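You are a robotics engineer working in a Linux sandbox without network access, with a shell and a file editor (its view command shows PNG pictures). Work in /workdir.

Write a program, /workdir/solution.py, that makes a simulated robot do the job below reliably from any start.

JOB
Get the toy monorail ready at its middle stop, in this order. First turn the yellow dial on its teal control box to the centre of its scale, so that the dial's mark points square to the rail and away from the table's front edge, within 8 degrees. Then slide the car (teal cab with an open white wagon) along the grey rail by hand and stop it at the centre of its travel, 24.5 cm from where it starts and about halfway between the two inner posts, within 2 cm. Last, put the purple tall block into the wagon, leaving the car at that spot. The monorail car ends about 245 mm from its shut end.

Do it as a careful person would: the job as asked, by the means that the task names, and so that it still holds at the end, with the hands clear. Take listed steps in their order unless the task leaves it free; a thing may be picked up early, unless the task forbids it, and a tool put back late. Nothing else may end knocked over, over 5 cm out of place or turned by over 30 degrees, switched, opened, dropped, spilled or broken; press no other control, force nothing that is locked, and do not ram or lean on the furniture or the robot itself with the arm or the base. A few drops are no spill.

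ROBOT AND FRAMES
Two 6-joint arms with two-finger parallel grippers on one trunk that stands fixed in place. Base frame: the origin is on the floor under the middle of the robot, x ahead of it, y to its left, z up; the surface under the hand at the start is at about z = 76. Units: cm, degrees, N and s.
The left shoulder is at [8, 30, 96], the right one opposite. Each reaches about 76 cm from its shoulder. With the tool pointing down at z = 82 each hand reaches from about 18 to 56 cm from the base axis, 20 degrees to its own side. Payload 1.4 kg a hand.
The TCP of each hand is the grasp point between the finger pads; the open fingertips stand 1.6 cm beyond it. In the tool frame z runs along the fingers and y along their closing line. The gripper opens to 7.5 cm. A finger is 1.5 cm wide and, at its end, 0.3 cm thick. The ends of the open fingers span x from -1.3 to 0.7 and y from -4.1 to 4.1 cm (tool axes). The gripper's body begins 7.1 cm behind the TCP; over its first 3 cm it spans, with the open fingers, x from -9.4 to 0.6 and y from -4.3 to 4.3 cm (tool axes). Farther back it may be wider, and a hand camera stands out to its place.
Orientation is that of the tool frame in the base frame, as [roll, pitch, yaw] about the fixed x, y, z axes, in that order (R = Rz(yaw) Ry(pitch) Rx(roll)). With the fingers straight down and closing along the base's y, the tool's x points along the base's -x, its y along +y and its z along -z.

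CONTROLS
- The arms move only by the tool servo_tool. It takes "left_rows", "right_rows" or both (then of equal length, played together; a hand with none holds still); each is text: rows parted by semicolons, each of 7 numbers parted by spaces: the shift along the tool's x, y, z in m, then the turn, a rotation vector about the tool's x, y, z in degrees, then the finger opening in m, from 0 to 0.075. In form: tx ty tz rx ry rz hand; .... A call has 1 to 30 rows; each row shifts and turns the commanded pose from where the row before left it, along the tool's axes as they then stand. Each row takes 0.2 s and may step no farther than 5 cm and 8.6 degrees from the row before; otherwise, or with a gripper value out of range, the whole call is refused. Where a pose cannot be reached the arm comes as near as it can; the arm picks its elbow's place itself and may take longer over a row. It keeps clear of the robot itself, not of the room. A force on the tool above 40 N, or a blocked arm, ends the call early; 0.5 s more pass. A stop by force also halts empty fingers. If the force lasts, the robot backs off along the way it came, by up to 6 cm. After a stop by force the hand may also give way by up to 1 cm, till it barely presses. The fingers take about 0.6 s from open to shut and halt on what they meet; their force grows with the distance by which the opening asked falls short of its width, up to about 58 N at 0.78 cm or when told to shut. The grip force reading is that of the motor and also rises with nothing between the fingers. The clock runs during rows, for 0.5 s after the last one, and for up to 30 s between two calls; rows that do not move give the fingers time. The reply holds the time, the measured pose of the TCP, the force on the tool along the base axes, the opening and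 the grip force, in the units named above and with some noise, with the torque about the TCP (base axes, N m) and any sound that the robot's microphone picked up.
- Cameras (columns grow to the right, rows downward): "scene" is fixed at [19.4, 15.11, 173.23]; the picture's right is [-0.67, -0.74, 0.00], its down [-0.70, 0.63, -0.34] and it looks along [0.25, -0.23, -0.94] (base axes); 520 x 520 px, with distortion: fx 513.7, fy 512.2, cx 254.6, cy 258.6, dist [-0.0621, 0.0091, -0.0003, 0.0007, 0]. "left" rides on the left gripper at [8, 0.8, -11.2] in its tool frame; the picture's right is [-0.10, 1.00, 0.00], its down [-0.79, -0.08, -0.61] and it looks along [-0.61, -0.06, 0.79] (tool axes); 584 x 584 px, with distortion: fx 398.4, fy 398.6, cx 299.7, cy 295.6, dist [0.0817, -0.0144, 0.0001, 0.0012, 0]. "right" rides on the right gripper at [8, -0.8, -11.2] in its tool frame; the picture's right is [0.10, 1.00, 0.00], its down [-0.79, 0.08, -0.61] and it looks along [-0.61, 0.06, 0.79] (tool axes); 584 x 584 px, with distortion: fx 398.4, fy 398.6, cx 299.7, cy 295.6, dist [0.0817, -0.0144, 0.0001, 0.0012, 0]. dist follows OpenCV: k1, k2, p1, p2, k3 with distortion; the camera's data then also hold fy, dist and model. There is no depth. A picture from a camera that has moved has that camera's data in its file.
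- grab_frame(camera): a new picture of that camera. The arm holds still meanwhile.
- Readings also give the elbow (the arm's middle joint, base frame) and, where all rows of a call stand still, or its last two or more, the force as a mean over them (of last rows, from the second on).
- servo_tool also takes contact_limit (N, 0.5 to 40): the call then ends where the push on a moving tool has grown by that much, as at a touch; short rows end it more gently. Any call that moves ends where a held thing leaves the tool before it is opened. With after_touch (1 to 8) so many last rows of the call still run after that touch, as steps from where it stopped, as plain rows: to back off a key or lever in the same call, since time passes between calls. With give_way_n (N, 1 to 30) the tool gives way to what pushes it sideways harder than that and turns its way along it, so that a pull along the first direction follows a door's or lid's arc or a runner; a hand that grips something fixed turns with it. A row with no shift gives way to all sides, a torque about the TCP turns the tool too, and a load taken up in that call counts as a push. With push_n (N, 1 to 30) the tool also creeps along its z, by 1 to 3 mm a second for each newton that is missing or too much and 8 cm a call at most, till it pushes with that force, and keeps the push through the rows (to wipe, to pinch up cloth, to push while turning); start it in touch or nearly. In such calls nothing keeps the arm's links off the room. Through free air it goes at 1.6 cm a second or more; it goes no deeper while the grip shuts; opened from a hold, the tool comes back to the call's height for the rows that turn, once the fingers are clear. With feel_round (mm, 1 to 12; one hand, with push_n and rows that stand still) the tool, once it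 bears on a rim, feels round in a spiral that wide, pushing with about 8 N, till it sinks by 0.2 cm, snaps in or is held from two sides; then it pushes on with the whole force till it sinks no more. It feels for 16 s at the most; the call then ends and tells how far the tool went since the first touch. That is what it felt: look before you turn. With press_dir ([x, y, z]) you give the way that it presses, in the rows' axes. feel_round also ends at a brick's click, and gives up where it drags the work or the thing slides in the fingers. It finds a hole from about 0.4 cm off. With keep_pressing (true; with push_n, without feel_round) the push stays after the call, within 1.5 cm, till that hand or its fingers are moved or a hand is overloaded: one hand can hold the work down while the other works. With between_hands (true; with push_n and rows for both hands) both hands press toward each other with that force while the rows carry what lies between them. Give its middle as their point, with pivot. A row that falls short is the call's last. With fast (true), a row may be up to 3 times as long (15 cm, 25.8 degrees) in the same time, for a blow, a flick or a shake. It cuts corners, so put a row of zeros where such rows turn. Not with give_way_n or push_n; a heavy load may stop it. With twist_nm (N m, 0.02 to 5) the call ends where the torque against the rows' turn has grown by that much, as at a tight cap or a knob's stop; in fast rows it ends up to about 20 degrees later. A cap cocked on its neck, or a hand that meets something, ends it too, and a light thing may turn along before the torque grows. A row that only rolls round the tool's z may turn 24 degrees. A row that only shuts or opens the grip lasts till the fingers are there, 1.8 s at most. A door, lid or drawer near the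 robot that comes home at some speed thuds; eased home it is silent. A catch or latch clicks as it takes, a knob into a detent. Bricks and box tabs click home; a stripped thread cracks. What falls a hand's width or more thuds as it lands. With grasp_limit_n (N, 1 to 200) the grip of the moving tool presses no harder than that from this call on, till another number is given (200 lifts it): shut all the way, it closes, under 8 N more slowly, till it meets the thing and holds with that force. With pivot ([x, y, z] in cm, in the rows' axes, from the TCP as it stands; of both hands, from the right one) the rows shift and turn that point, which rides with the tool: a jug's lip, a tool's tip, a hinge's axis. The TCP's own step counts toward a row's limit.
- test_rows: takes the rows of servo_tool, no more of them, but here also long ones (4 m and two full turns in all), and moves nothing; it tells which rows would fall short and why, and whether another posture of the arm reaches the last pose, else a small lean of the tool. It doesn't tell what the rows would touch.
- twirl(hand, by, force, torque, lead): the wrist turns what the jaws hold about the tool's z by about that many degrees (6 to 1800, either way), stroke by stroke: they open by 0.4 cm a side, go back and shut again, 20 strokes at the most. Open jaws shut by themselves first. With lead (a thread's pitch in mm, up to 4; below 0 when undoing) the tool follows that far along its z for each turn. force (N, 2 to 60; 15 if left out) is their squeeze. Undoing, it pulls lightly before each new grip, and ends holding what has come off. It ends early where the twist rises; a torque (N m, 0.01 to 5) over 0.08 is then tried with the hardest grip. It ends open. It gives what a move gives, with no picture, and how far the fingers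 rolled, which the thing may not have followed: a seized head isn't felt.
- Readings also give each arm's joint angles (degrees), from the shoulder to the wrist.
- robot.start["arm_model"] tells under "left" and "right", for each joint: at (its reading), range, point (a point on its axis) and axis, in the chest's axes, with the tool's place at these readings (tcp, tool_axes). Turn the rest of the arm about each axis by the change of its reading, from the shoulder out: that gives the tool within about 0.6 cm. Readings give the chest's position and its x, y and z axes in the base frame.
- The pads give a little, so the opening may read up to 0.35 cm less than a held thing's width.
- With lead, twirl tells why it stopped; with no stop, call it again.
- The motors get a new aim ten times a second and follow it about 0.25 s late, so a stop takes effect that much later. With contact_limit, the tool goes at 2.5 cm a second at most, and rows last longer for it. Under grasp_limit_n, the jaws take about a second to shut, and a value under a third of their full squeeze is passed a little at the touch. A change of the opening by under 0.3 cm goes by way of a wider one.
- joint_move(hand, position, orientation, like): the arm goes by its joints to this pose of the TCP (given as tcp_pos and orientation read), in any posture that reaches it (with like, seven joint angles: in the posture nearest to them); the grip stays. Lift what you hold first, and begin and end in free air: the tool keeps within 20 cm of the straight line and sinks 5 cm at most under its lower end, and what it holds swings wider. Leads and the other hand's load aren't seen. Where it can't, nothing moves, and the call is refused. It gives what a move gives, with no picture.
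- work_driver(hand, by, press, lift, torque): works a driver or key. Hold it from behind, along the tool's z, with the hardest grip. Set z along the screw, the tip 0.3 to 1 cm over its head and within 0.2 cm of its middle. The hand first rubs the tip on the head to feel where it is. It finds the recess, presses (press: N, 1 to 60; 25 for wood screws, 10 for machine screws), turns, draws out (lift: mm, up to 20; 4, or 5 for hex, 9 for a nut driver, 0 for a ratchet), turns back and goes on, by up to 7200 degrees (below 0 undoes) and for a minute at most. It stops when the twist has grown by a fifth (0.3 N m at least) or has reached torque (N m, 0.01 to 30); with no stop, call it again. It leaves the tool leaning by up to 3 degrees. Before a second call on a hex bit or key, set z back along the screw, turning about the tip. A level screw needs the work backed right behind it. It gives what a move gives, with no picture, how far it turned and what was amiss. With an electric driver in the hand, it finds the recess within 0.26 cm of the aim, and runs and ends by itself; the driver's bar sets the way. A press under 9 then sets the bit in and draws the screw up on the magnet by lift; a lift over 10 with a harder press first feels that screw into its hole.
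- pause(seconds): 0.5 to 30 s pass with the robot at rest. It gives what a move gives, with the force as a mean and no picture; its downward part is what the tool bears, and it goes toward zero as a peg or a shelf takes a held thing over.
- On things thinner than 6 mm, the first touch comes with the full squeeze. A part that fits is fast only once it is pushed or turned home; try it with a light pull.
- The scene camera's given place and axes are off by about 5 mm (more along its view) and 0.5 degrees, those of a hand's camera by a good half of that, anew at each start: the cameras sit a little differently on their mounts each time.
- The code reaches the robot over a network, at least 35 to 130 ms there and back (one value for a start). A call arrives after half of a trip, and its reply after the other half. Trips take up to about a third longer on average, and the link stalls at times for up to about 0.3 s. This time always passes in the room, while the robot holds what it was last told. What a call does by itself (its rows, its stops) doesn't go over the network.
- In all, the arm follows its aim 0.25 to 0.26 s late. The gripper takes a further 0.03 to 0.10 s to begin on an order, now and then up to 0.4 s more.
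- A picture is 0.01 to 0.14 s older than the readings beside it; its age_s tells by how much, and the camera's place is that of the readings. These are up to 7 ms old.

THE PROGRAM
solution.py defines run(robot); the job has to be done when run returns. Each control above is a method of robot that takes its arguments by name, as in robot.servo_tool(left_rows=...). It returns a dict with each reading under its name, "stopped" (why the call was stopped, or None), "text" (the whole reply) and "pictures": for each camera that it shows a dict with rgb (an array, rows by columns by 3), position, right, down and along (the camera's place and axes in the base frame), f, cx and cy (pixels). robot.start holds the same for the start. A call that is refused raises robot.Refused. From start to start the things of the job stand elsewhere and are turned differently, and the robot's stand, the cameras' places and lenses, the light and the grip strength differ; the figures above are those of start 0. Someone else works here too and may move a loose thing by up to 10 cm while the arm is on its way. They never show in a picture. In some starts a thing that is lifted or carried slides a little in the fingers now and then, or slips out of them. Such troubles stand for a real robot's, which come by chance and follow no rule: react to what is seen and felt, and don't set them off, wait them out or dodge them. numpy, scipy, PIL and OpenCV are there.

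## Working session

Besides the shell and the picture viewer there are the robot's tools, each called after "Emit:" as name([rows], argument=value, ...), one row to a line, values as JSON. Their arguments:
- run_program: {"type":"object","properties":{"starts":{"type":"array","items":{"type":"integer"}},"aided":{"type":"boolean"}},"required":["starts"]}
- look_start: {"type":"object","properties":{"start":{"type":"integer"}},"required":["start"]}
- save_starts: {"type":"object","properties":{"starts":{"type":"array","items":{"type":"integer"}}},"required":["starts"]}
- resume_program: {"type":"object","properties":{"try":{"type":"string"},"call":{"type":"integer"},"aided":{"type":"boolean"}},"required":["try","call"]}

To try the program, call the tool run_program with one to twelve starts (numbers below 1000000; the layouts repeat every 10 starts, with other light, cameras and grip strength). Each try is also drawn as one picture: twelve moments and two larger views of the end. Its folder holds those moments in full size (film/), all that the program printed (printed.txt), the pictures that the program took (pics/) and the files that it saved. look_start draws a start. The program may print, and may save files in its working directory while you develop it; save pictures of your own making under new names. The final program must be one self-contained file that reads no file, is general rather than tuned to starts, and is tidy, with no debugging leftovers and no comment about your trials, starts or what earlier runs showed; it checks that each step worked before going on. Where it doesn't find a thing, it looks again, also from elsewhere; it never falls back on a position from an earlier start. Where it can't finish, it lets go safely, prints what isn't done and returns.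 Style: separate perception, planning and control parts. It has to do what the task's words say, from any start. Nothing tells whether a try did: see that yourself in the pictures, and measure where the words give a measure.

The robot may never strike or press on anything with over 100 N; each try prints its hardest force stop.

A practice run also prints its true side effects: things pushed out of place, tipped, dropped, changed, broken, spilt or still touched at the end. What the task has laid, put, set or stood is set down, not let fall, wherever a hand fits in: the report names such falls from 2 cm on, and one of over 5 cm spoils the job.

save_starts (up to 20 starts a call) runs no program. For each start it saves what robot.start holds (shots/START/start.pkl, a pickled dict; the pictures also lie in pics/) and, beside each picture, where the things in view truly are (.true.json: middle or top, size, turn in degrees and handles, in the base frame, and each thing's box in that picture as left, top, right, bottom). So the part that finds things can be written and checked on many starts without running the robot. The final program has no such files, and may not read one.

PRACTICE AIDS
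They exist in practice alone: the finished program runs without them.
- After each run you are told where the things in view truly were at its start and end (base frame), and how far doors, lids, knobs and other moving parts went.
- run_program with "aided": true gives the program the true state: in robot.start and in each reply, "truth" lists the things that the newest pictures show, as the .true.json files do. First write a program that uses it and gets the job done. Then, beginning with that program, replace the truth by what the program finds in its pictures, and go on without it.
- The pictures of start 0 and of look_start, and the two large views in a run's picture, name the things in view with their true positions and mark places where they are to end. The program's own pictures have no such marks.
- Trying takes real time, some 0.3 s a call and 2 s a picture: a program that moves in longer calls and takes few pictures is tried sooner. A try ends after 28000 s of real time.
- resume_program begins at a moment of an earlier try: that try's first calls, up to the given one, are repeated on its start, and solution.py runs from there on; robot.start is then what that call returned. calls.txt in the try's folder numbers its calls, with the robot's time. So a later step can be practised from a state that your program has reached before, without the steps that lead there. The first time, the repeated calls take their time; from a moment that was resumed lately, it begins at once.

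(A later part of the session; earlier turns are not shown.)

View /workdir/dev/m0.png

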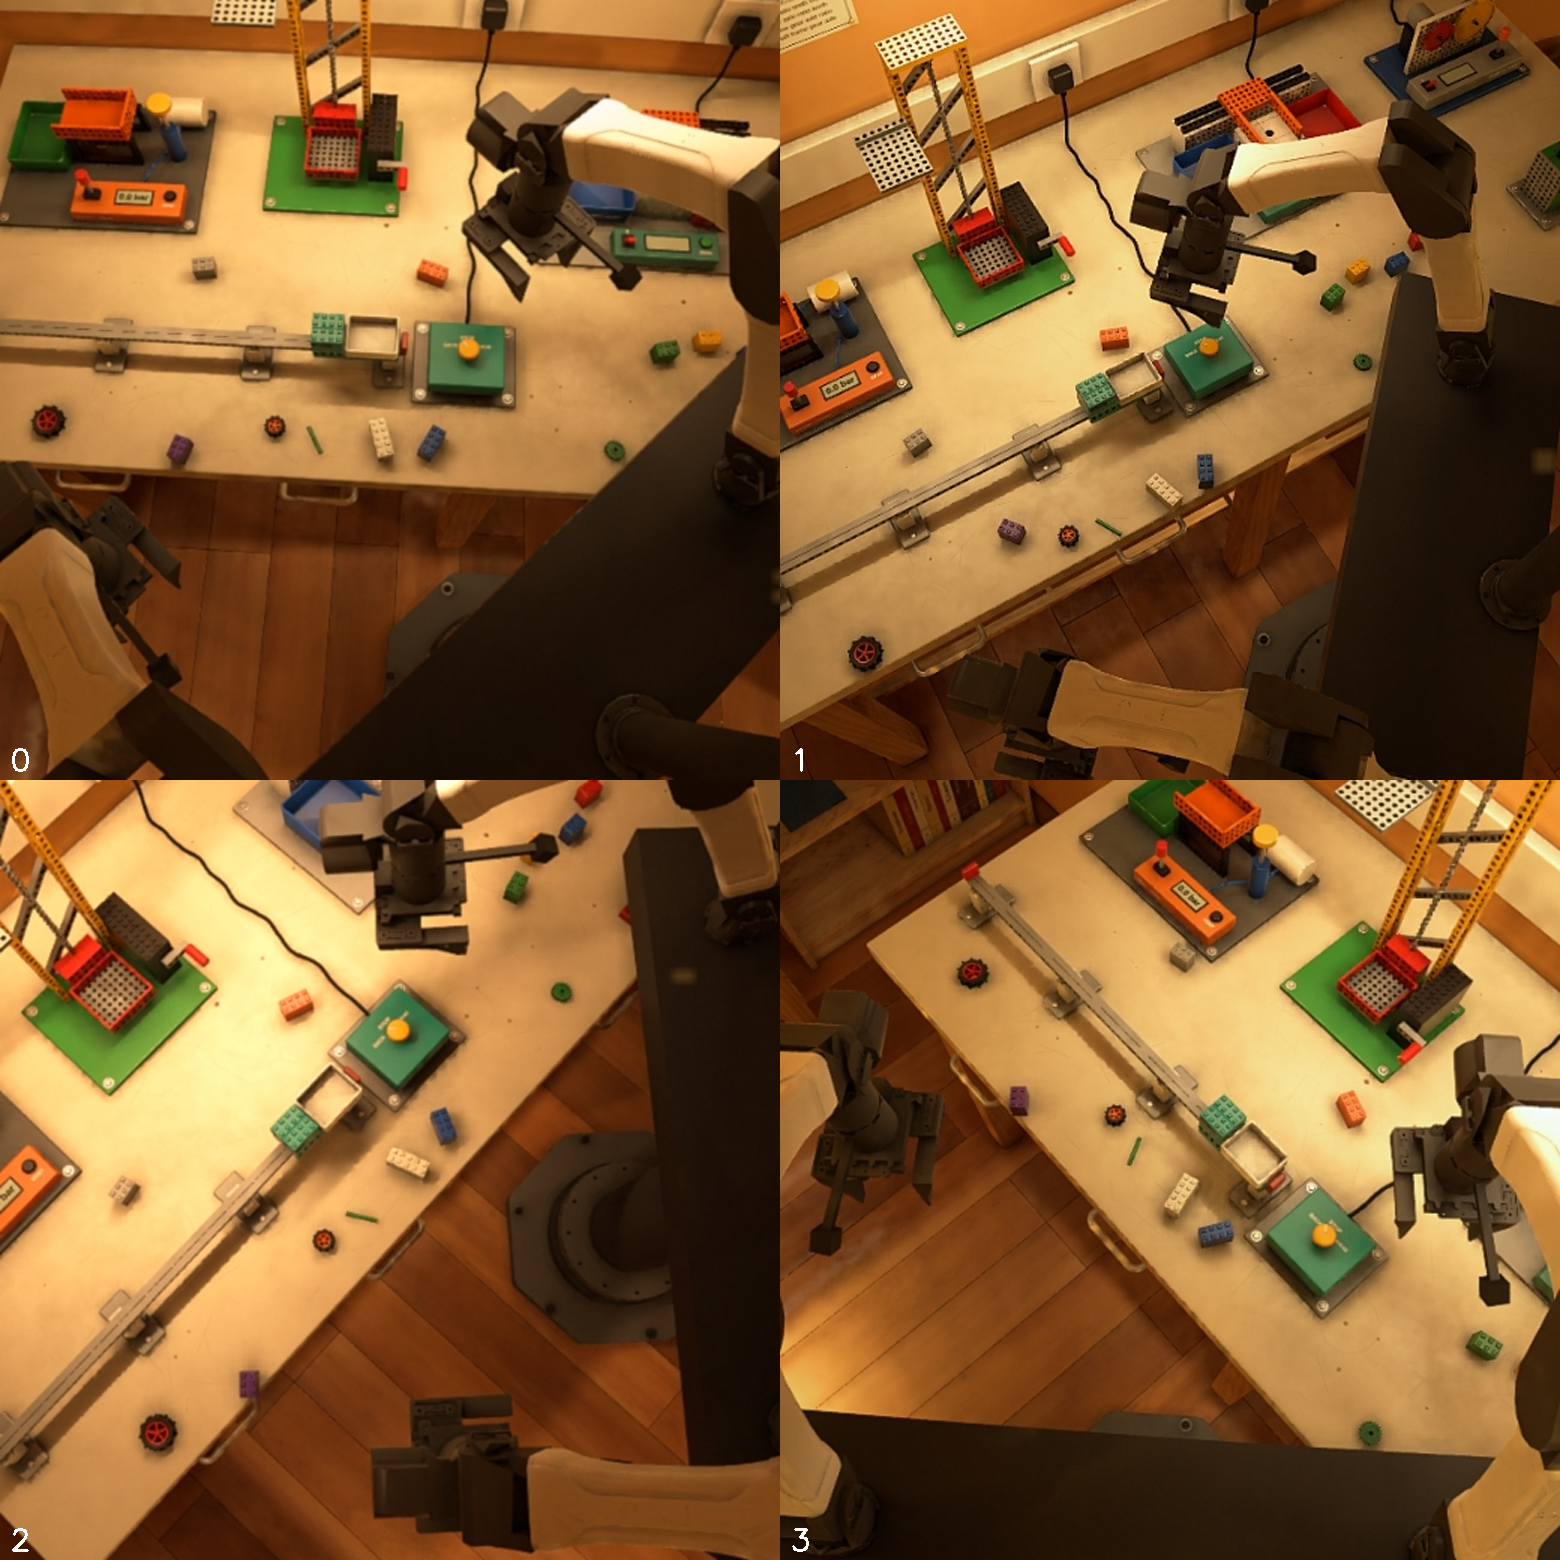

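View /workdir/dev/m1.png

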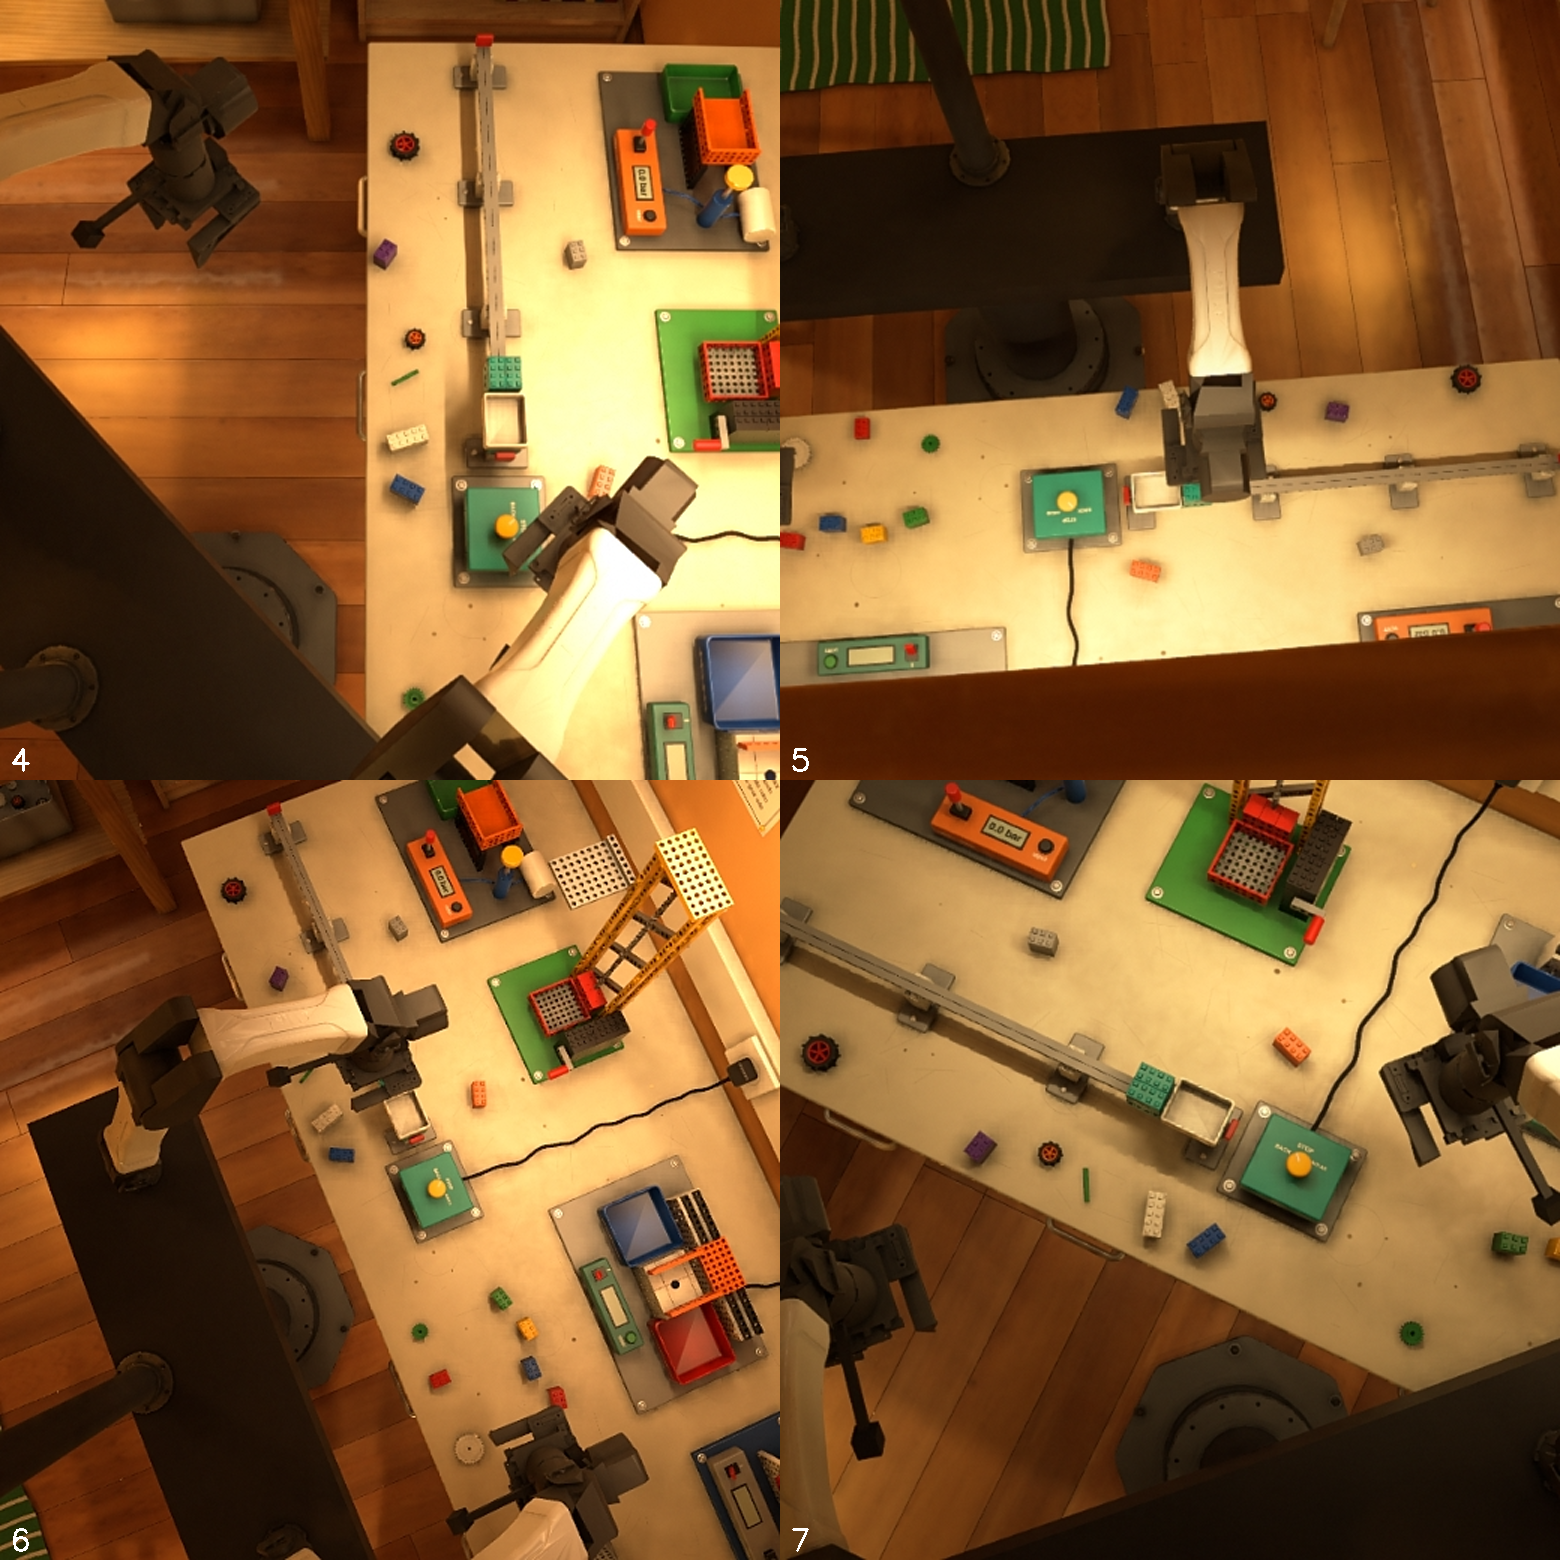

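View /workdir/dev/m2.png

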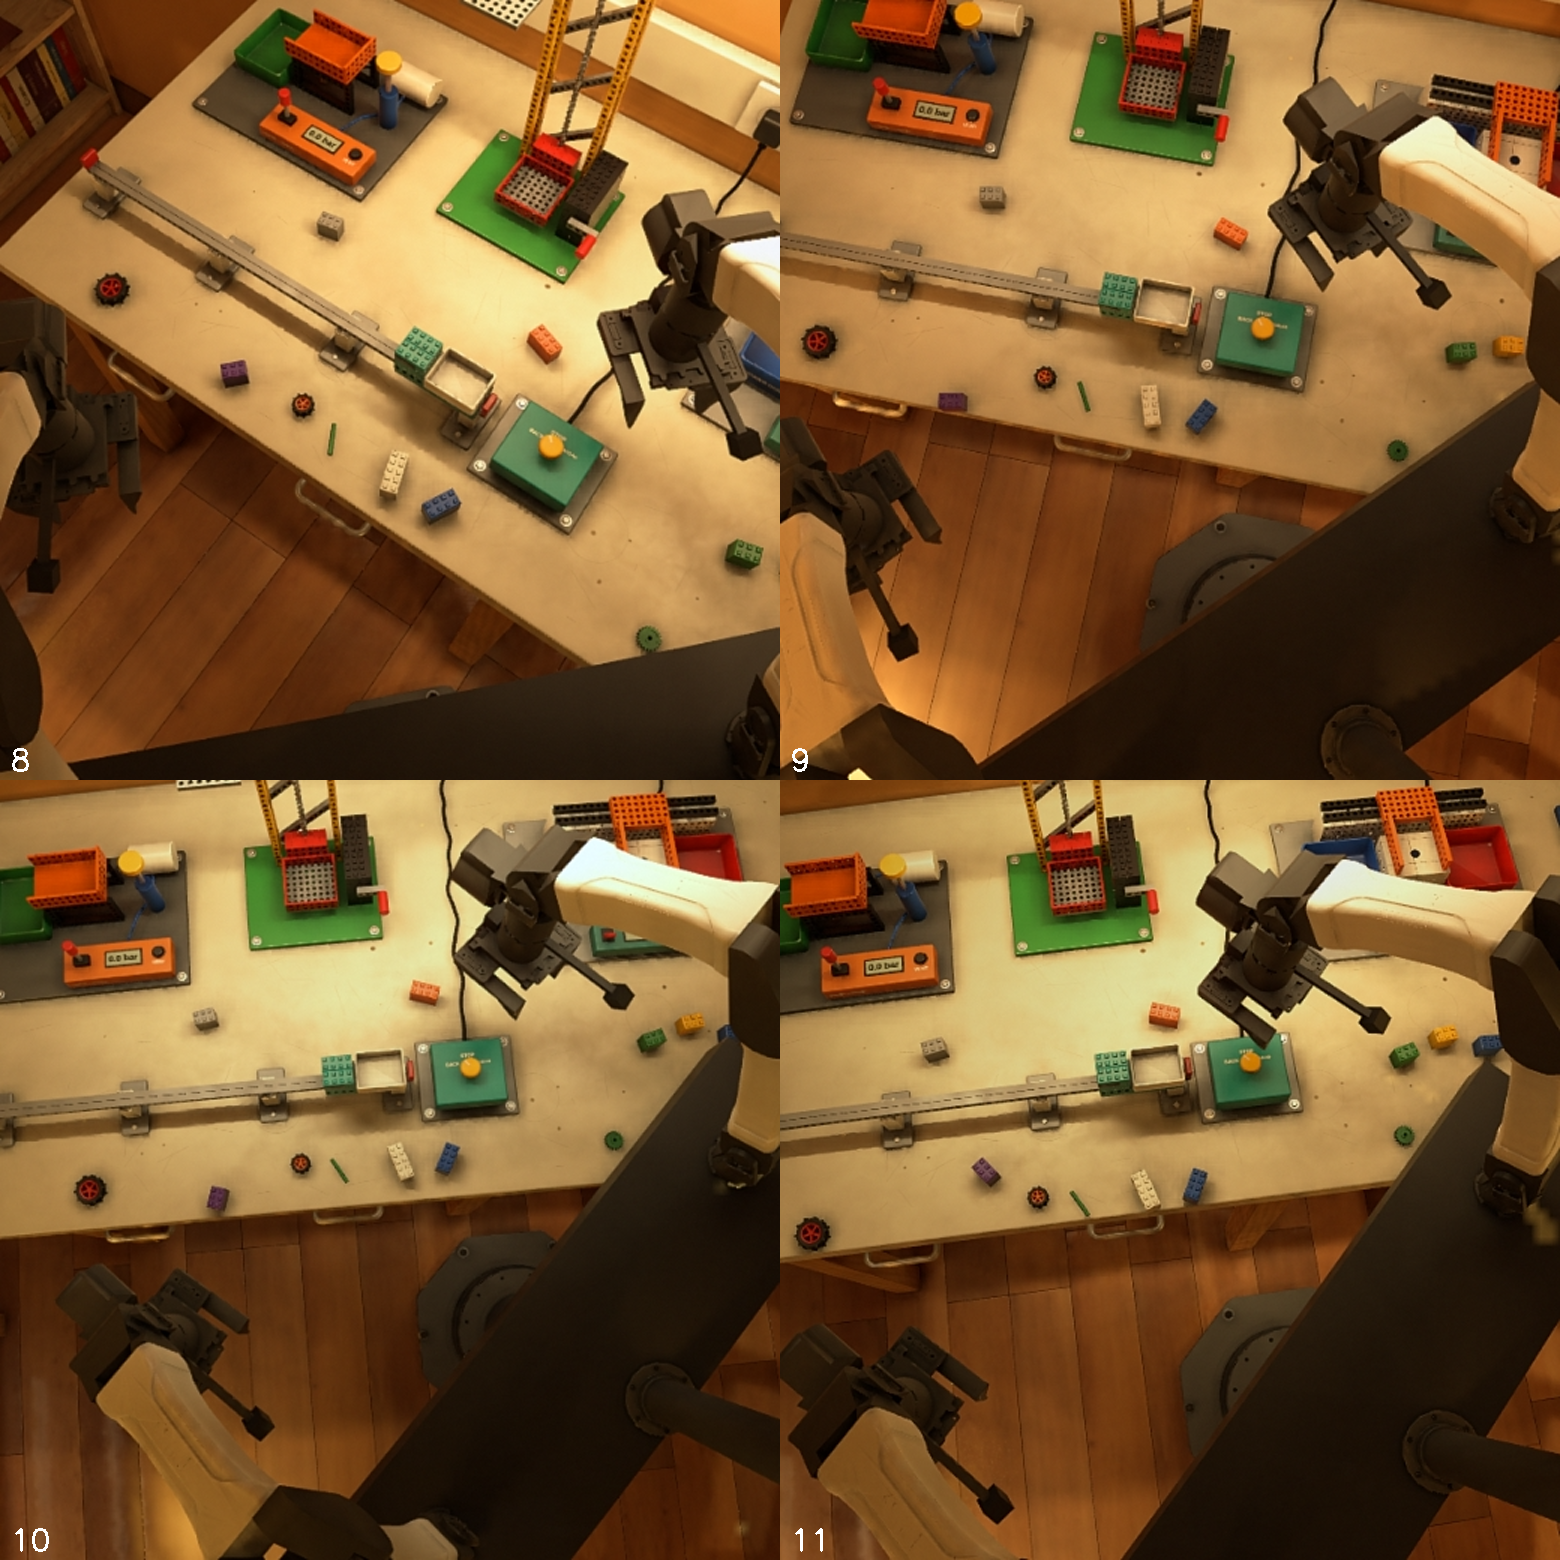

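```bash
cd /workdir && python3 -c "
import pickle,json,numpy as np
for s in range(20):
    d=pickle.load(open(f'shots/{s}/start.pkl','rb'))
    p=d['pictures']['scene']
    print('==',s,p['position'],p['right'],p['along'],p['f'],p['rgb'].shape,d['chest position'],d['left_tcp_pos'],d['right_tcp_pos'], d['pictures']['left']['f'],d['pictures']['left']['rgb'].shape)
    t=json.load(open(f'shots/{s}/pics/000_scene.true.json'))['things']
    for x in t[:4]:
        print('   ',{k:v for k,v in x.items() if k not in ('box','handles','moves')})
"; python3 -c "
import cv2,scipy,numpy;print(cv2.__version__,scipy.__version__,numpy.__version__)"; python3 -c "import matplotlib"; python3 -c "import torch"; python3 -c "import sklearn"; free -g
```

```text
== 0 [ 19.4   15.11 173.23] [-0.6709 -0.7416  0.    ] [ 0.2497 -0.2259 -0.9416] 513.7 (520, 520, 3) [-0.0, -0.01, 96.0] [39.83, 30.11, 88.58] [39.7, -30.28, 88.48] 398.4 (584, 584, 3)
    {'name': 'monorail speed dial', 'centre': [40.3, -19.1, 81.4], 'axis': [0.0, 0.0, -1.0], 'pivot': [40.3, -19.1, 80.0], 'now': -40.0, 'shut_open': [-60.0, 60.0]}
    {'name': 'monorail car', 'centre': [51.1, -8.3, 83.1], 'axis': [0.71, 0.71, 0.0], 'now': 0.0, 'shut_open': [0.0, 49.0]}
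    {'name': '30 mm tall block', 'centre': [55.9, 16.8, 77.5], 'size': [3.0, 2.0, 3.0], 'yaw': 118.0, 'tilt': 0, 'foot_top_z': [76.0, 79.0]}
    {'name': 'monorail wagon', 'top': [49.1, -10.3, 83.4], 'size': [5.8, 4.4], 'yaw': -135.0}
== 1 [ 29.41  41.35 204.2 ] [-0.9657 -0.2595  0.    ] [ 0.1155 -0.4298 -0.8955] 659.6 (520, 520, 3) [-0.01, 0.02, 96.01] [39.6, 29.93, 88.96] [39.69, -30.29, 88.72] 398.4 (584, 584, 3)
    {'name': 'monorail speed dial', 'centre': [40.3, -26.2, 81.4], 'axis': [0.0, 0.0, -1.0], 'pivot': [40.3, -26.2, 80.0], 'now': -40.0, 'shut_open': [-60.0, 60.0]}
    {'name': 'monorail car', 'centre': [51.1, -15.3, 83.1], 'axis': [0.71, 0.71, 0.0], 'now': 0.0, 'shut_open': [0.0, 49.0]}
    {'name': '30 mm tall block', 'centre': [59.4, 5.9, 77.5], 'size': [3.0, 2.0, 3.0], 'yaw': 173.0, 'tilt': 0, 'foot_top_z': [76.0, 79.0]}
    {'name': 'monorail wagon', 'top': [49.1, -17.4, 83.4], 'size': [5.8, 4.4], 'yaw': -135.0}
== 2 [ 51.29  16.1  178.75] [-0.9991  0.0428  0.    ] [-0.008  -0.1877 -0.9822] 555.1 (520, 520, 3) [0.01, -0.0, 96.0] [39.63, 30.25, 88.66] [39.76, -30.31, 88.36] 398.4 (584, 584, 3)
    {'name': 'monorail speed dial', 'centre': [47.4, -19.1, 81.4], 'axis': [0.0, 0.0, -1.0], 'pivot': [47.4, -19.1, 80.0], 'now': -40.0, 'shut_open': [-60.0, 60.0]}
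    {'name': 'monorail car', 'centre': [58.2, -8.3, 83.1], 'axis': [0.71, 0.71, 0.0], 'now': 0.0, 'shut_open': [0.0, 49.0]}
    {'name': '30 mm tall block', 'centre': [67.0, 22.6, 77.5], 'size': [3.0, 2.0, 3.0], 'yaw': 89.0, 'tilt': 0, 'foot_top_z': [76.0, 79.0]}
    {'name': 'monorail wagon', 'top': [56.1, -10.3, 83.4], 'size': [5.8, 4.4], 'yaw': -135.0}
== 3 [ 14.76  -1.87 173.91] [ 0.0626 -0.998   0.    ] [ 0.335  0.021 -0.942] 537.5 (520, 520, 3) [-0.01, 0.01, 96.0] [39.82, 30.11, 88.55] [39.64, -30.26, 88.46] 398.4 (584, 584, 3)
    {'name': 'monorail speed dial', 'centre': [40.3, -19.1, 81.4], 'axis': [0.0, 0.0, -1.0], 'pivot': [40.3, -19.1, 80.0], 'now': -40.0, 'shut_open': [-60.0, 60.0]}
    {'name': 'monorail car', 'centre': [51.1, -8.3, 83.1], 'axis': [0.71, 0.71, 0.0], 'now': 0.0, 'shut_open': [0.0, 49.0]}
    {'name': '30 mm tall block', 'centre': [57.1, 19.9, 77.5], 'size': [3.0, 2.0, 3.0], 'yaw': -177.0, 'tilt': 0, 'foot_top_z': [76.0, 79.0]}
    {'name': 'monorail wagon', 'top': [49.1, -10.3, 83.4], 'size': [5.8, 4.4], 'yaw': -135.0}
== 4 [ 25.93 -19.92 175.79] [ 0.7097 -0.7045  0.    ] [ 0.1986  0.2    -0.9595] 524.4 (520, 520, 3) [0.0, 0.01, 96.02] [39.82, 29.98, 88.56] [39.7, -30.25, 88.44] 398.4 (584, 584, 3)
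    {'name': 'monorail speed dial', 'centre': [43.8, -22.6, 81.4], 'axis': [0.0, 0.0, -1.0], 'pivot': [43.8, -22.6, 80.0], 'now': -40.0, 'shut_open': [-60.0, 60.0]}
    {'name': 'monorail car', 'centre': [54.7, -11.8, 83.1], 'axis': [0.71, 0.71, 0.0], 'now': 0.0, 'shut_open': [0.0, 49.0]}
    {'name': '30 mm tall block', 'centre': [60.4, 14.3, 77.5], 'size': [3.0, 2.0, 3.0], 'yaw': 12.0, 'tilt': 0, 'foot_top_z': [76.0, 79.0]}
    {'name': 'monorail wagon', 'top': [52.6, -13.9, 83.4], 'size': [5.8, 4.4], 'yaw': -135.0}
== 5 [ 69.79  21.32 217.23] [0.0785 0.9969 0.    ] [-0.2693  0.0212 -0.9628] 659.6 (520, 520, 3) [0.0, 0.02, 96.0] [39.36, 30.05, 89.09] [39.81, -30.23, 88.47] 398.4 (584, 584, 3)
    {'name': 'monorail speed dial', 'centre': [47.0, 10.0, 81.4], 'axis': [0.0, 0.0, -1.0], 'pivot': [47.0, 10.0, 80.0], 'now': -40.0, 'shut_open': [-60.0, 60.0]}
    {'name': 'monorail car', 'centre': [47.0, 25.3, 83.1], 'axis': [0.0, 1.0, 0.0], 'now': 0.0, 'shut_open': [0.0, 49.0]}
    {'name': '30 mm tall block', 'centre': [36.2, 49.7, 77.5], 'size': [3.0, 2.0, 3.0], 'yaw': -106.0, 'tilt': 0, 'foot_top_z': [76.0, 79.0]}
    {'name': 'monorail wagon', 'top': [47.0, 22.4, 83.4], 'size': [5.8, 4.4], 'yaw': -90.0}
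== 6 [ 34.43   5.22 189.8 ] [ 0.9218 -0.3877  0.    ] [ 0.0427  0.1015 -0.9939] 462.1 (520, 520, 3) [0.0, 0.01, 96.0] [39.81, 29.75, 88.58] [39.71, -30.02, 88.46] 398.4 (584, 584, 3)
    {'name': 'monorail speed dial', 'centre': [47.0, 10.0, 81.4], 'axis': [0.0, 0.0, -1.0], 'pivot': [47.0, 10.0, 80.0], 'now': -40.0, 'shut_open': [-60.0, 60.0]}
    {'name': 'monorail car', 'centre': [47.0, 25.3, 83.1], 'axis': [0.0, 1.0, 0.0], 'now': 0.0, 'shut_open': [0.0, 49.0]}
    {'name': '30 mm tall block', 'centre': [36.9, 53.3, 77.5], 'size': [3.0, 2.0, 3.0], 'yaw': 44.0, 'tilt': 0, 'foot_top_z': [76.0, 79.0]}
    {'name': 'monorail wagon', 'top': [47.0, 22.4, 83.4], 'size': [5.8, 4.4], 'yaw': -90.0}
== 7 [ 35.75   2.22 177.55] [-0.3291 -0.9443  0.    ] [ 0.1302 -0.0454 -0.9905] 593.9 (520, 520, 3) [-0.01, -0.02, 96.01] [39.94, 30.12, 88.55] [39.8, -30.21, 88.45] 398.4 (584, 584, 3)
    {'name': 'monorail speed dial', 'centre': [43.8, -15.6, 81.4], 'axis': [0.0, 0.0, -1.0], 'pivot': [43.8, -15.6, 80.0], 'now': -40.0, 'shut_open': [-60.0, 60.0]}
    {'name': 'monorail car', 'centre': [54.7, -4.7, 83.1], 'axis': [0.71, 0.71, 0.0], 'now': 0.0, 'shut_open': [0.0, 49.0]}
    {'name': '30 mm tall block', 'centre': [58.1, 17.5, 77.5], 'size': [3.0, 2.0, 3.0], 'yaw': -56.0, 'tilt': 0, 'foot_top_z': [76.0, 79.0]}
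    {'name': 'monorail wagon', 'top': [52.6, -6.8, 83.4], 'size': [5.8, 4.4], 'yaw': -135.0}
== 8 [ 11.74   5.52 172.19] [-0.1774 -0.9841  0.    ] [ 0.3947 -0.0711 -0.9161] 571.8 (520, 520, 3) [-0.02, 0.01, 95.98] [39.64, 29.98, 88.62] [39.8, -30.3, 88.49] 398.4 (584, 584, 3)
    {'name': 'monorail speed dial', 'centre': [40.3, -19.1, 81.4], 'axis': [0.0, 0.0, -1.0], 'pivot': [40.3, -19.1, 80.0], 'now': -40.0, 'shut_open': [-60.0, 60.0]}
    {'name': 'monorail car', 'centre': [51.1, -8.3, 83.1], 'axis': [0.71, 0.71, 0.0], 'now': 0.0, 'shut_open': [0.0, 49.0]}
    {'name': '30 mm tall block', 'centre': [57.6, 15.2, 77.5], 'size': [3.0, 2.0, 3.0], 'yaw': -88.0, 'tilt': 0, 'foot_top_z': [76.0, 79.0]}
    {'name': 'monorail wagon', 'top': [49.1, -10.3, 83.4], 'size': [5.8, 4.4], 'yaw': -135.0}
== 9 [ 27.39   5.58 176.3 ] [-0.5509 -0.8346  0.    ] [ 0.1517 -0.1001 -0.9833] 532.2 (520, 520, 3) [-0.01, -0.01, 96.02] [39.85, 30.07, 88.47] [39.76, -30.13, 88.44] 398.4 (584, 584, 3)
    {'name': 'monorail speed dial', 'centre': [40.3, -19.1, 81.4], 'axis': [0.0, 0.0, -1.0], 'pivot': [40.3, -19.1, 80.0], 'now': -40.0, 'shut_open': [-60.0, 60.0]}
    {'name': 'monorail car', 'centre': [51.1, -8.3, 83.1], 'axis': [0.71, 0.71, 0.0], 'now': 0.0, 'shut_open': [0.0, 49.0]}
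    {'name': '30 mm tall block', 'centre': [54.9, 18.0, 77.5], 'size': [3.0, 2.0, 3.0], 'yaw': 56.0, 'tilt': 0, 'foot_top_z': [76.0, 79.0]}
    {'name': 'monorail wagon', 'top': [49.1, -10.3, 83.4], 'size': [5.8, 4.4], 'yaw': -135.0}
== 10 [ 30.93   9.42 176.26] [-0.7625 -0.647   0.    ] [ 0.1021 -0.1203 -0.9875] 481.0 (520, 520, 3) [-0.01, -0.0, 96.0] [39.85, 30.01, 88.55] [39.68, -30.28, 88.45] 398.4 (584, 584, 3)
    {'name': 'monorail speed dial', 'centre': [40.3, -19.1, 81.4], 'axis': [0.0, 0.0, -1.0], 'pivot': [40.3, -19.1, 80.0], 'now': -40.0, 'shut_open': [-60.0, 60.0]}
    {'name': 'monorail car', 'centre': [51.1, -8.3, 83.1], 'axis': [0.71, 0.71, 0.0], 'now': 0.0, 'shut_open': [0.0, 49.0]}
    {'name': '30 mm tall block', 'centre': [55.9, 16.8, 77.5], 'size': [3.0, 2.0, 3.0], 'yaw': 118.0, 'tilt': 0, 'foot_top_z': [76.0, 79.0]}
    {'name': 'monorail wagon', 'top': [49.1, -10.3, 83.4], 'size': [5.8, 4.4], 'yaw': -135.0}
== 11 [ 25.93  11.86 176.4 ] [-0.7895 -0.6137  0.    ] [ 0.1517 -0.1952 -0.969 ] 516.6 (520, 520, 3) [-0.01, 0.0, 96.01] [39.64, 30.13, 88.93] [39.7, -30.29, 88.72] 398.4 (584, 584, 3)
    {'name': 'monorail speed dial', 'centre': [40.3, -26.2, 81.4], 'axis': [0.0, 0.0, -1.0], 'pivot': [40.3, -26.2, 80.0], 'now': -40.0, 'shut_open': [-60.0, 60.0]}
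    {'name': 'monorail car', 'centre': [51.1, -15.3, 83.1], 'axis': [0.71, 0.71, 0.0], 'now': 0.0, 'shut_open': [0.0, 49.0]}
    {'name': '30 mm tall block', 'centre': [59.4, 5.9, 77.5], 'size': [3.0, 2.0, 3.0], 'yaw': 173.0, 'tilt': 0, 'foot_top_z': [76.0, 79.0]}
    {'name': 'monorail wagon', 'top': [49.1, -17.4, 83.4], 'size': [5.8, 4.4], 'yaw': -135.0}
== 12 [ 19.69   4.22 176.24] [-0.172  -0.9851  0.    ] [ 0.3664 -0.064  -0.9282] 573.6 (520, 520, 3) [0.0, 0.01, 95.98] [39.59, 30.16, 88.64] [39.76, -30.34, 88.38] 398.4 (584, 584, 3)
    {'name': 'monorail speed dial', 'centre': [47.4, -19.1, 81.4], 'axis': [0.0, 0.0, -1.0], 'pivot': [47.4, -19.1, 80.0], 'now': -40.0, 'shut_open': [-60.0, 60.0]}
    {'name': 'monorail car', 'centre': [58.2, -8.3, 83.1], 'axis': [0.71, 0.71, 0.0], 'now': 0.0, 'shut_open': [0.0, 49.0]}
    {'name': '30 mm tall block', 'centre': [67.0, 22.6, 77.5], 'size': [3.0, 2.0, 3.0], 'yaw': 89.0, 'tilt': 0, 'foot_top_z': [76.0, 79.0]}
    {'name': 'monorail wagon', 'top': [56.1, -10.3, 83.4], 'size': [5.8, 4.4], 'yaw': -135.0}
== 13 [ 34.18  -8.17 177.25] [ 0.611  -0.7917  0.    ] [ 0.1081  0.0834 -0.9906] 445.7 (520, 520, 3) [0.0, -0.01, 95.99] [39.79, 29.88, 88.52] [39.68, -29.98, 88.45] 398.4 (584, 584, 3)
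    {'name': 'monorail speed dial', 'centre': [40.3, -19.1, 81.4], 'axis': [0.0, 0.0, -1.0], 'pivot': [40.3, -19.1, 80.0], 'now': -40.0, 'shut_open': [-60.0, 60.0]}
    {'name': 'monorail car', 'centre': [51.1, -8.3, 83.1], 'axis': [0.71, 0.71, 0.0], 'now': 0.0, 'shut_open': [0.0, 49.0]}
    {'name': '30 mm tall block', 'centre': [57.1, 19.9, 77.5], 'size': [3.0, 2.0, 3.0], 'yaw': -177.0, 'tilt': 0, 'foot_top_z': [76.0, 79.0]}
    {'name': 'monorail wagon', 'top': [49.1, -10.3, 83.4], 'size': [5.8, 4.4], 'yaw': -135.0}
== 14 [ 22.76   1.33 177.55] [-0.0732 -0.9973  0.    ] [ 0.2868 -0.021  -0.9578] 576.4 (520, 520, 3) [-0.01, 0.01, 96.0] [39.83, 30.07, 88.53] [39.69, -30.29, 88.46] 398.4 (584, 584, 3)
    {'name': 'monorail speed dial', 'centre': [43.8, -22.6, 81.4], 'axis': [0.0, 0.0, -1.0], 'pivot': [43.8, -22.6, 80.0], 'now': -40.0, 'shut_open': [-60.0, 60.0]}
    {'name': 'monorail car', 'centre': [54.7, -11.8, 83.1], 'axis': [0.71, 0.71, 0.0], 'now': 0.0, 'shut_open': [0.0, 49.0]}
    {'name': '30 mm tall block', 'centre': [60.4, 14.3, 77.5], 'size': [3.0, 2.0, 3.0], 'yaw': 12.0, 'tilt': 0, 'foot_top_z': [76.0, 79.0]}
    {'name': 'monorail wagon', 'top': [52.6, -13.9, 83.4], 'size': [5.8, 4.4], 'yaw': -135.0}
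== 15 [ 71.96 -11.88 214.74] [0.6928 0.7211 0.    ] [-0.2861  0.2748 -0.918 ] 659.6 (520, 520, 3) [-0.0, -0.0, 95.99] [39.38, 30.08, 89.05] [39.79, -30.23, 88.44] 398.4 (584, 584, 3)
    {'name': 'monorail speed dial', 'centre': [47.0, 10.0, 81.4], 'axis': [0.0, 0.0, -1.0], 'pivot': [47.0, 10.0, 80.0], 'now': -40.0, 'shut_open': [-60.0, 60.0]}
    {'name': 'monorail car', 'centre': [47.0, 25.3, 83.1], 'axis': [0.0, 1.0, 0.0], 'now': 0.0, 'shut_open': [0.0, 49.0]}
    {'name': '30 mm tall block', 'centre': [36.2, 49.7, 77.5], 'size': [3.0, 2.0, 3.0], 'yaw': -106.0, 'tilt': 0, 'foot_top_z': [76.0, 79.0]}
    {'name': 'monorail wagon', 'top': [47.0, 22.4, 83.4], 'size': [5.8, 4.4], 'yaw': -90.0}
== 16 [ 63.13   1.05 184.29] [0.6233 0.782  0.    ] [-0.2987  0.2381 -0.9241] 595.7 (520, 520, 3) [0.01, -0.02, 96.01] [39.78, 29.99, 88.56] [39.72, -30.3, 88.48] 398.4 (584, 584, 3)
    {'name': 'monorail speed dial', 'centre': [47.0, 10.0, 81.4], 'axis': [0.0, 0.0, -1.0], 'pivot': [47.0, 10.0, 80.0], 'now': -40.0, 'shut_open': [-60.0, 60.0]}
    {'name': 'monorail car', 'centre': [47.0, 25.3, 83.1], 'axis': [0.0, 1.0, 0.0], 'now': 0.0, 'shut_open': [0.0, 49.0]}
    {'name': '30 mm tall block', 'centre': [36.9, 53.3, 77.5], 'size': [3.0, 2.0, 3.0], 'yaw': 44.0, 'tilt': 0, 'foot_top_z': [76.0, 79.0]}
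    {'name': 'monorail wagon', 'top': [47.0, 22.4, 83.4], 'size': [5.8, 4.4], 'yaw': -90.0}
== 17 [ 37.3   13.8  176.66] [-0.82   -0.5724  0.    ] [ 0.0809 -0.1158 -0.99  ] 452.4 (520, 520, 3) [0.01, -0.01, 96.01] [39.93, 30.05, 88.47] [39.8, -30.09, 88.43] 398.4 (584, 584, 3)
    {'name': 'monorail speed dial', 'centre': [43.8, -15.6, 81.4], 'axis': [0.0, 0.0, -1.0], 'pivot': [43.8, -15.6, 80.0], 'now': -40.0, 'shut_open': [-60.0, 60.0]}
    {'name': 'monorail car', 'centre': [54.7, -4.7, 83.1], 'axis': [0.71, 0.71, 0.0], 'now': 0.0, 'shut_open': [0.0, 49.0]}
    {'name': '30 mm tall block', 'centre': [58.1, 17.5, 77.5], 'size': [3.0, 2.0, 3.0], 'yaw': -56.0, 'tilt': 0, 'foot_top_z': [76.0, 79.0]}
    {'name': 'monorail wagon', 'top': [52.6, -6.8, 83.4], 'size': [5.8, 4.4], 'yaw': -135.0}
== 18 [ 40.14  13.71 175.93] [-0.9843 -0.1765  0.    ] [ 0.035  -0.1952 -0.9801] 488.2 (520, 520, 3) [0.01, -0.0, 96.0] [39.73, 29.95, 88.65] [39.77, -30.08, 88.45] 398.4 (584, 584, 3)
    {'name': 'monorail speed dial', 'centre': [40.3, -19.1, 81.4], 'axis': [0.0, 0.0, -1.0], 'pivot': [40.3, -19.1, 80.0], 'now': -40.0, 'shut_open': [-60.0, 60.0]}
    {'name': 'monorail car', 'centre': [51.1, -8.3, 83.1], 'axis': [0.71, 0.71, 0.0], 'now': 0.0, 'shut_open': [0.0, 49.0]}
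    {'name': '30 mm tall block', 'centre': [57.6, 15.2, 77.5], 'size': [3.0, 2.0, 3.0], 'yaw': -88.0, 'tilt': 0, 'foot_top_z': [76.0, 79.0]}
    {'name': 'monorail wagon', 'top': [49.1, -10.3, 83.4], 'size': [5.8, 4.4], 'yaw': -135.0}
== 19 [ 49.76 -22.69 173.59] [0.9265 0.3762 0.    ] [-0.1223  0.3013 -0.9456] 460.8 (520, 520, 3) [0.0, -0.0, 96.0] [39.85, 30.31, 88.59] [39.74, -30.27, 88.47] 398.4 (584, 584, 3)
    {'name': 'monorail speed dial', 'centre': [40.3, -19.1, 81.4], 'axis': [0.0, 0.0, -1.0], 'pivot': [40.3, -19.1, 80.0], 'now': -40.0, 'shut_open': [-60.0, 60.0]}
    {'name': 'monorail car', 'centre': [51.1, -8.3, 83.1], 'axis': [0.71, 0.71, 0.0], 'now': 0.0, 'shut_open': [0.0, 49.0]}
    {'name': '30 mm tall block', 'centre': [54.9, 18.0, 77.5], 'size': [3.0, 2.0, 3.0], 'yaw': 56.0, 'tilt': 0, 'foot_top_z': [76.0, 79.0]}
    {'name': 'monorail wagon', 'top': [49.1, -10.3, 83.4], 'size': [5.8, 4.4], 'yaw': -135.0}
4.12.0 1.16.1 2.3.5
               total        used        free      shared  buff/cache   available
Mem:               3           0           3           0           0           3
Swap:              0           0           0Traceback (most recent call last):
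  File "<string>", line 1, in <module>
    import matplotlib
ModuleNotFoundError: No module named 'matplotlib'
Traceback (most recent call last):
  File "<string>", line 1, in <module>
    import torch
ModuleNotFoundError: No module named 'torch'
Traceback (most recent call last):
  File "<string>", line 1, in <module>
    import sklearn
ModuleNotFoundError: No module named 'sklearn'
```

```bash
cd /workdir && python3 -c "
import pickle,numpy as np,cv2
ims=[]
for s,c in [(1,'right'),(4,'right'),(5,'left'),(6,'left'),(2,'right'),(7,'right')]:
    d=pickle.load(open(f'shots/{s}/start.pkl','rb'))
    im=np.array(d['pictures'][c]['rgb'])[...,::-1].copy()
    cv2.putText(im,str(s),(10,570),0,1,(255,255,255),2)
    ims.append(im)
cv2.imwrite(f'dev/h.png',np.vstack([np.hstack(ims[:3]),np.hstack(ims[3:])]))
ims=[]
for s in range(12,20):
    d=pickle.load(open(f'shots/{s}/start.pkl','rb'))
    im=np.array(d['pictures']['scene']['rgb'])[...,::-1].copy()
    cv2.putText(im,str(s),(10,510),0,1,(255,255,255),2)
    ims.append(im)
ims.append(ims[0]*0)
cv2.imwrite(f'dev/m3.png',np.vstack([np.hstack(ims[:3]),np.hstack(ims[3:6]),np.hstack(ims[6:])]))
"
python3 -c "
import json
for s in (5,6):
  t=json.load(open(f'/workdir/shots/{s}/pics/000_scene.true.json'))['things']
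  for x in t: print({k:v for k,v in x.items() if k not in ('box',)})
  print()
"
```

```text
{'name': 'monorail speed dial', 'centre': [47.0, 10.0, 81.4], 'handles': [[47.0, 10.0, 81.7]], 'moves': 'turns', 'axis': [0.0, 0.0, -1.0], 'pivot': [47.0, 10.0, 80.0], 'now': -40.0, 'shut_open': [-60.0, 60.0]}
{'name': 'monorail car', 'centre': [47.0, 25.3, 83.1], 'moves': 'slides', 'axis': [0.0, 1.0, 0.0], 'now': 0.0, 'shut_open': [0.0, 49.0]}
{'name': '30 mm tall block', 'centre': [36.2, 49.7, 77.5], 'size': [3.0, 2.0, 3.0], 'yaw': -106.0, 'tilt': 0, 'foot_top_z': [76.0, 79.0]}
{'name': 'monorail wagon', 'top': [47.0, 22.4, 83.4], 'size': [5.8, 4.4], 'yaw': -90.0}
{'name': '47 mm gear', 'centre': [36.0, -30.0, 76.4], 'size': [4.7, 4.7, 0.8], 'yaw': -180.0, 'tilt': 0, 'foot_top_z': [76.0, 76.8]}
{'name': '50 mm tall block', 'centre': [32.4, 25.7, 77.5], 'size': [5.0, 2.0, 3.0], 'yaw': -163.0, 'tilt': 0, 'foot_top_z': [76.0, 79.0]}
{'name': '30 mm tall block', 'centre': [49.0, -30.0, 77.5], 'size': [3.0, 2.0, 3.0], 'yaw': -100.0, 'tilt': 0, 'foot_top_z': [76.0, 79.0]}
{'name': '30 mm tall block', 'centre': [47.0, -24.0, 77.5], 'size': [3.0, 2.0, 3.0], 'yaw': -92.0, 'tilt': 0, 'foot_top_z': [76.0, 79.0]}
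{'name': '40 mm axle', 'centre': [32.2, 34.5, 76.3], 'size': [4.0, 0.6, 0.5], 'yaw': 29.0, 'tilt': 0, 'foot_top_z': [76.0, 76.5]}
{'name': '28 mm wheel', 'centre': [33.6, 39.8, 76.7], 'size': [2.8, 2.8, 1.4], 'yaw': -77.0, 'tilt': 0, 'foot_top_z': [76.0, 77.4]}
{'name': '30 mm building block', 'centre': [33.0, -20.0, 76.8], 'size': [3.0, 2.0, 1.6], 'yaw': -180.0, 'tilt': 0, 'foot_top_z': [76.0, 77.6]}
{'name': '40 mm tall block', 'centre': [32.3, 19.2, 77.5], 'size': [4.0, 2.0, 3.0], 'yaw': 153.0, 'tilt': 0, 'foot_top_z': [76.0, 79.0]}
{'name': '30 mm tall block', 'centre': [49.0, -18.0, 77.5], 'size': [3.0, 2.0, 3.0], 'yaw': -84.0, 'tilt': 0, 'foot_top_z': [76.0, 79.0]}
{'name': '30 mm tall block', 'centre': [47.0, -12.0, 77.5], 'size': [3.0, 2.0, 3.0], 'yaw': -76.0, 'tilt': 0, 'foot_top_z': [76.0, 79.0]}
{'name': '40 mm tall block', 'centre': [57.0, 20.0, 77.5], 'size': [4.0, 2.0, 3.0], 'yaw': -110.0, 'tilt': 0, 'foot_top_z': [76.0, 79.0]}
{'name': '27 mm gear', 'centre': [36.0, -10.0, 76.4], 'size': [2.7, 2.7, 0.8], 'yaw': -180.0, 'tilt': 0, 'foot_top_z': [76.0, 76.8]}

{'name': 'monorail speed dial', 'centre': [47.0, 10.0, 81.4], 'handles': [[47.0, 10.0, 81.7]], 'moves': 'turns', 'axis': [0.0, 0.0, -1.0], 'pivot': [47.0, 10.0, 80.0], 'now': -40.0, 'shut_open': [-60.0, 60.0]}
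{'name': 'monorail car', 'centre': [47.0, 25.3, 83.1], 'moves': 'slides', 'axis': [0.0, 1.0, 0.0], 'now': 0.0, 'shut_open': [0.0, 49.0]}
{'name': '30 mm tall block', 'centre': [36.9, 53.3, 77.5], 'size': [3.0, 2.0, 3.0], 'yaw': 44.0, 'tilt': 0, 'foot_top_z': [76.0, 79.0]}
{'name': 'monorail wagon', 'top': [47.0, 22.4, 83.4], 'size': [5.8, 4.4], 'yaw': -90.0}
{'name': '50 mm tall block', 'centre': [35.4, 27.7, 77.5], 'size': [5.0, 2.0, 3.0], 'yaw': -163.0, 'tilt': 0, 'foot_top_z': [76.0, 79.0]}
{'name': '47 mm gear', 'centre': [36.0, -30.0, 76.4], 'size': [4.7, 4.7, 0.8], 'yaw': -180.0, 'tilt': 0, 'foot_top_z': [76.0, 76.8]}
{'name': '40 mm tall block', 'centre': [35.3, 21.2, 77.5], 'size': [4.0, 2.0, 3.0], 'yaw': 153.0, 'tilt': 0, 'foot_top_z': [76.0, 79.0]}
{'name': '40 mm axle', 'centre': [35.2, 36.4, 76.3], 'size': [4.0, 0.6, 0.5], 'yaw': 29.0, 'tilt': 0, 'foot_top_z': [76.0, 76.5]}
{'name': '30 mm tall block', 'centre': [52.0, -28.1, 77.5], 'size': [3.0, 2.0, 3.0], 'yaw': -100.0, 'tilt': 0, 'foot_top_z': [76.0, 79.0]}
{'name': '30 mm tall block', 'centre': [50.0, -22.1, 77.5], 'size': [3.0, 2.0, 3.0], 'yaw': -92.0, 'tilt': 0, 'foot_top_z': [76.0, 79.0]}
{'name': '30 mm building block', 'centre': [36.0, -18.1, 76.8], 'size': [3.0, 2.0, 1.6], 'yaw': -180.0, 'tilt': 0, 'foot_top_z': [76.0, 77.6]}
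{'name': '28 mm wheel', 'centre': [36.6, 41.7, 76.7], 'size': [2.8, 2.8, 1.4], 'yaw': -77.0, 'tilt': 0, 'foot_top_z': [76.0, 77.4]}
{'name': '30 mm tall block', 'centre': [52.0, -16.1, 77.5], 'size': [3.0, 2.0, 3.0], 'yaw': -84.0, 'tilt': 0, 'foot_top_z': [76.0, 79.0]}
{'name': '27 mm gear', 'centre': [36.0, -10.0, 76.4], 'size': [2.7, 2.7, 0.8], 'yaw': -180.0, 'tilt': 0, 'foot_top_z': [76.0, 76.8]}
{'name': '40 mm tall block', 'centre': [60.0, 21.9, 77.5], 'size': [4.0, 2.0, 3.0], 'yaw': -110.0, 'tilt': 0, 'foot_top_z': [76.0, 79.0]}
{'name': 'test table second drawer', 'centre': [49.8, 29.0, 66.0], 'handles': [[29.0, 29.0, 67.5]], 'moves': 'slides', 'axis': [-1.0, 0.0, 0.0], 'now': 0.0, 'shut_open': [0.0, 33.0]}
```

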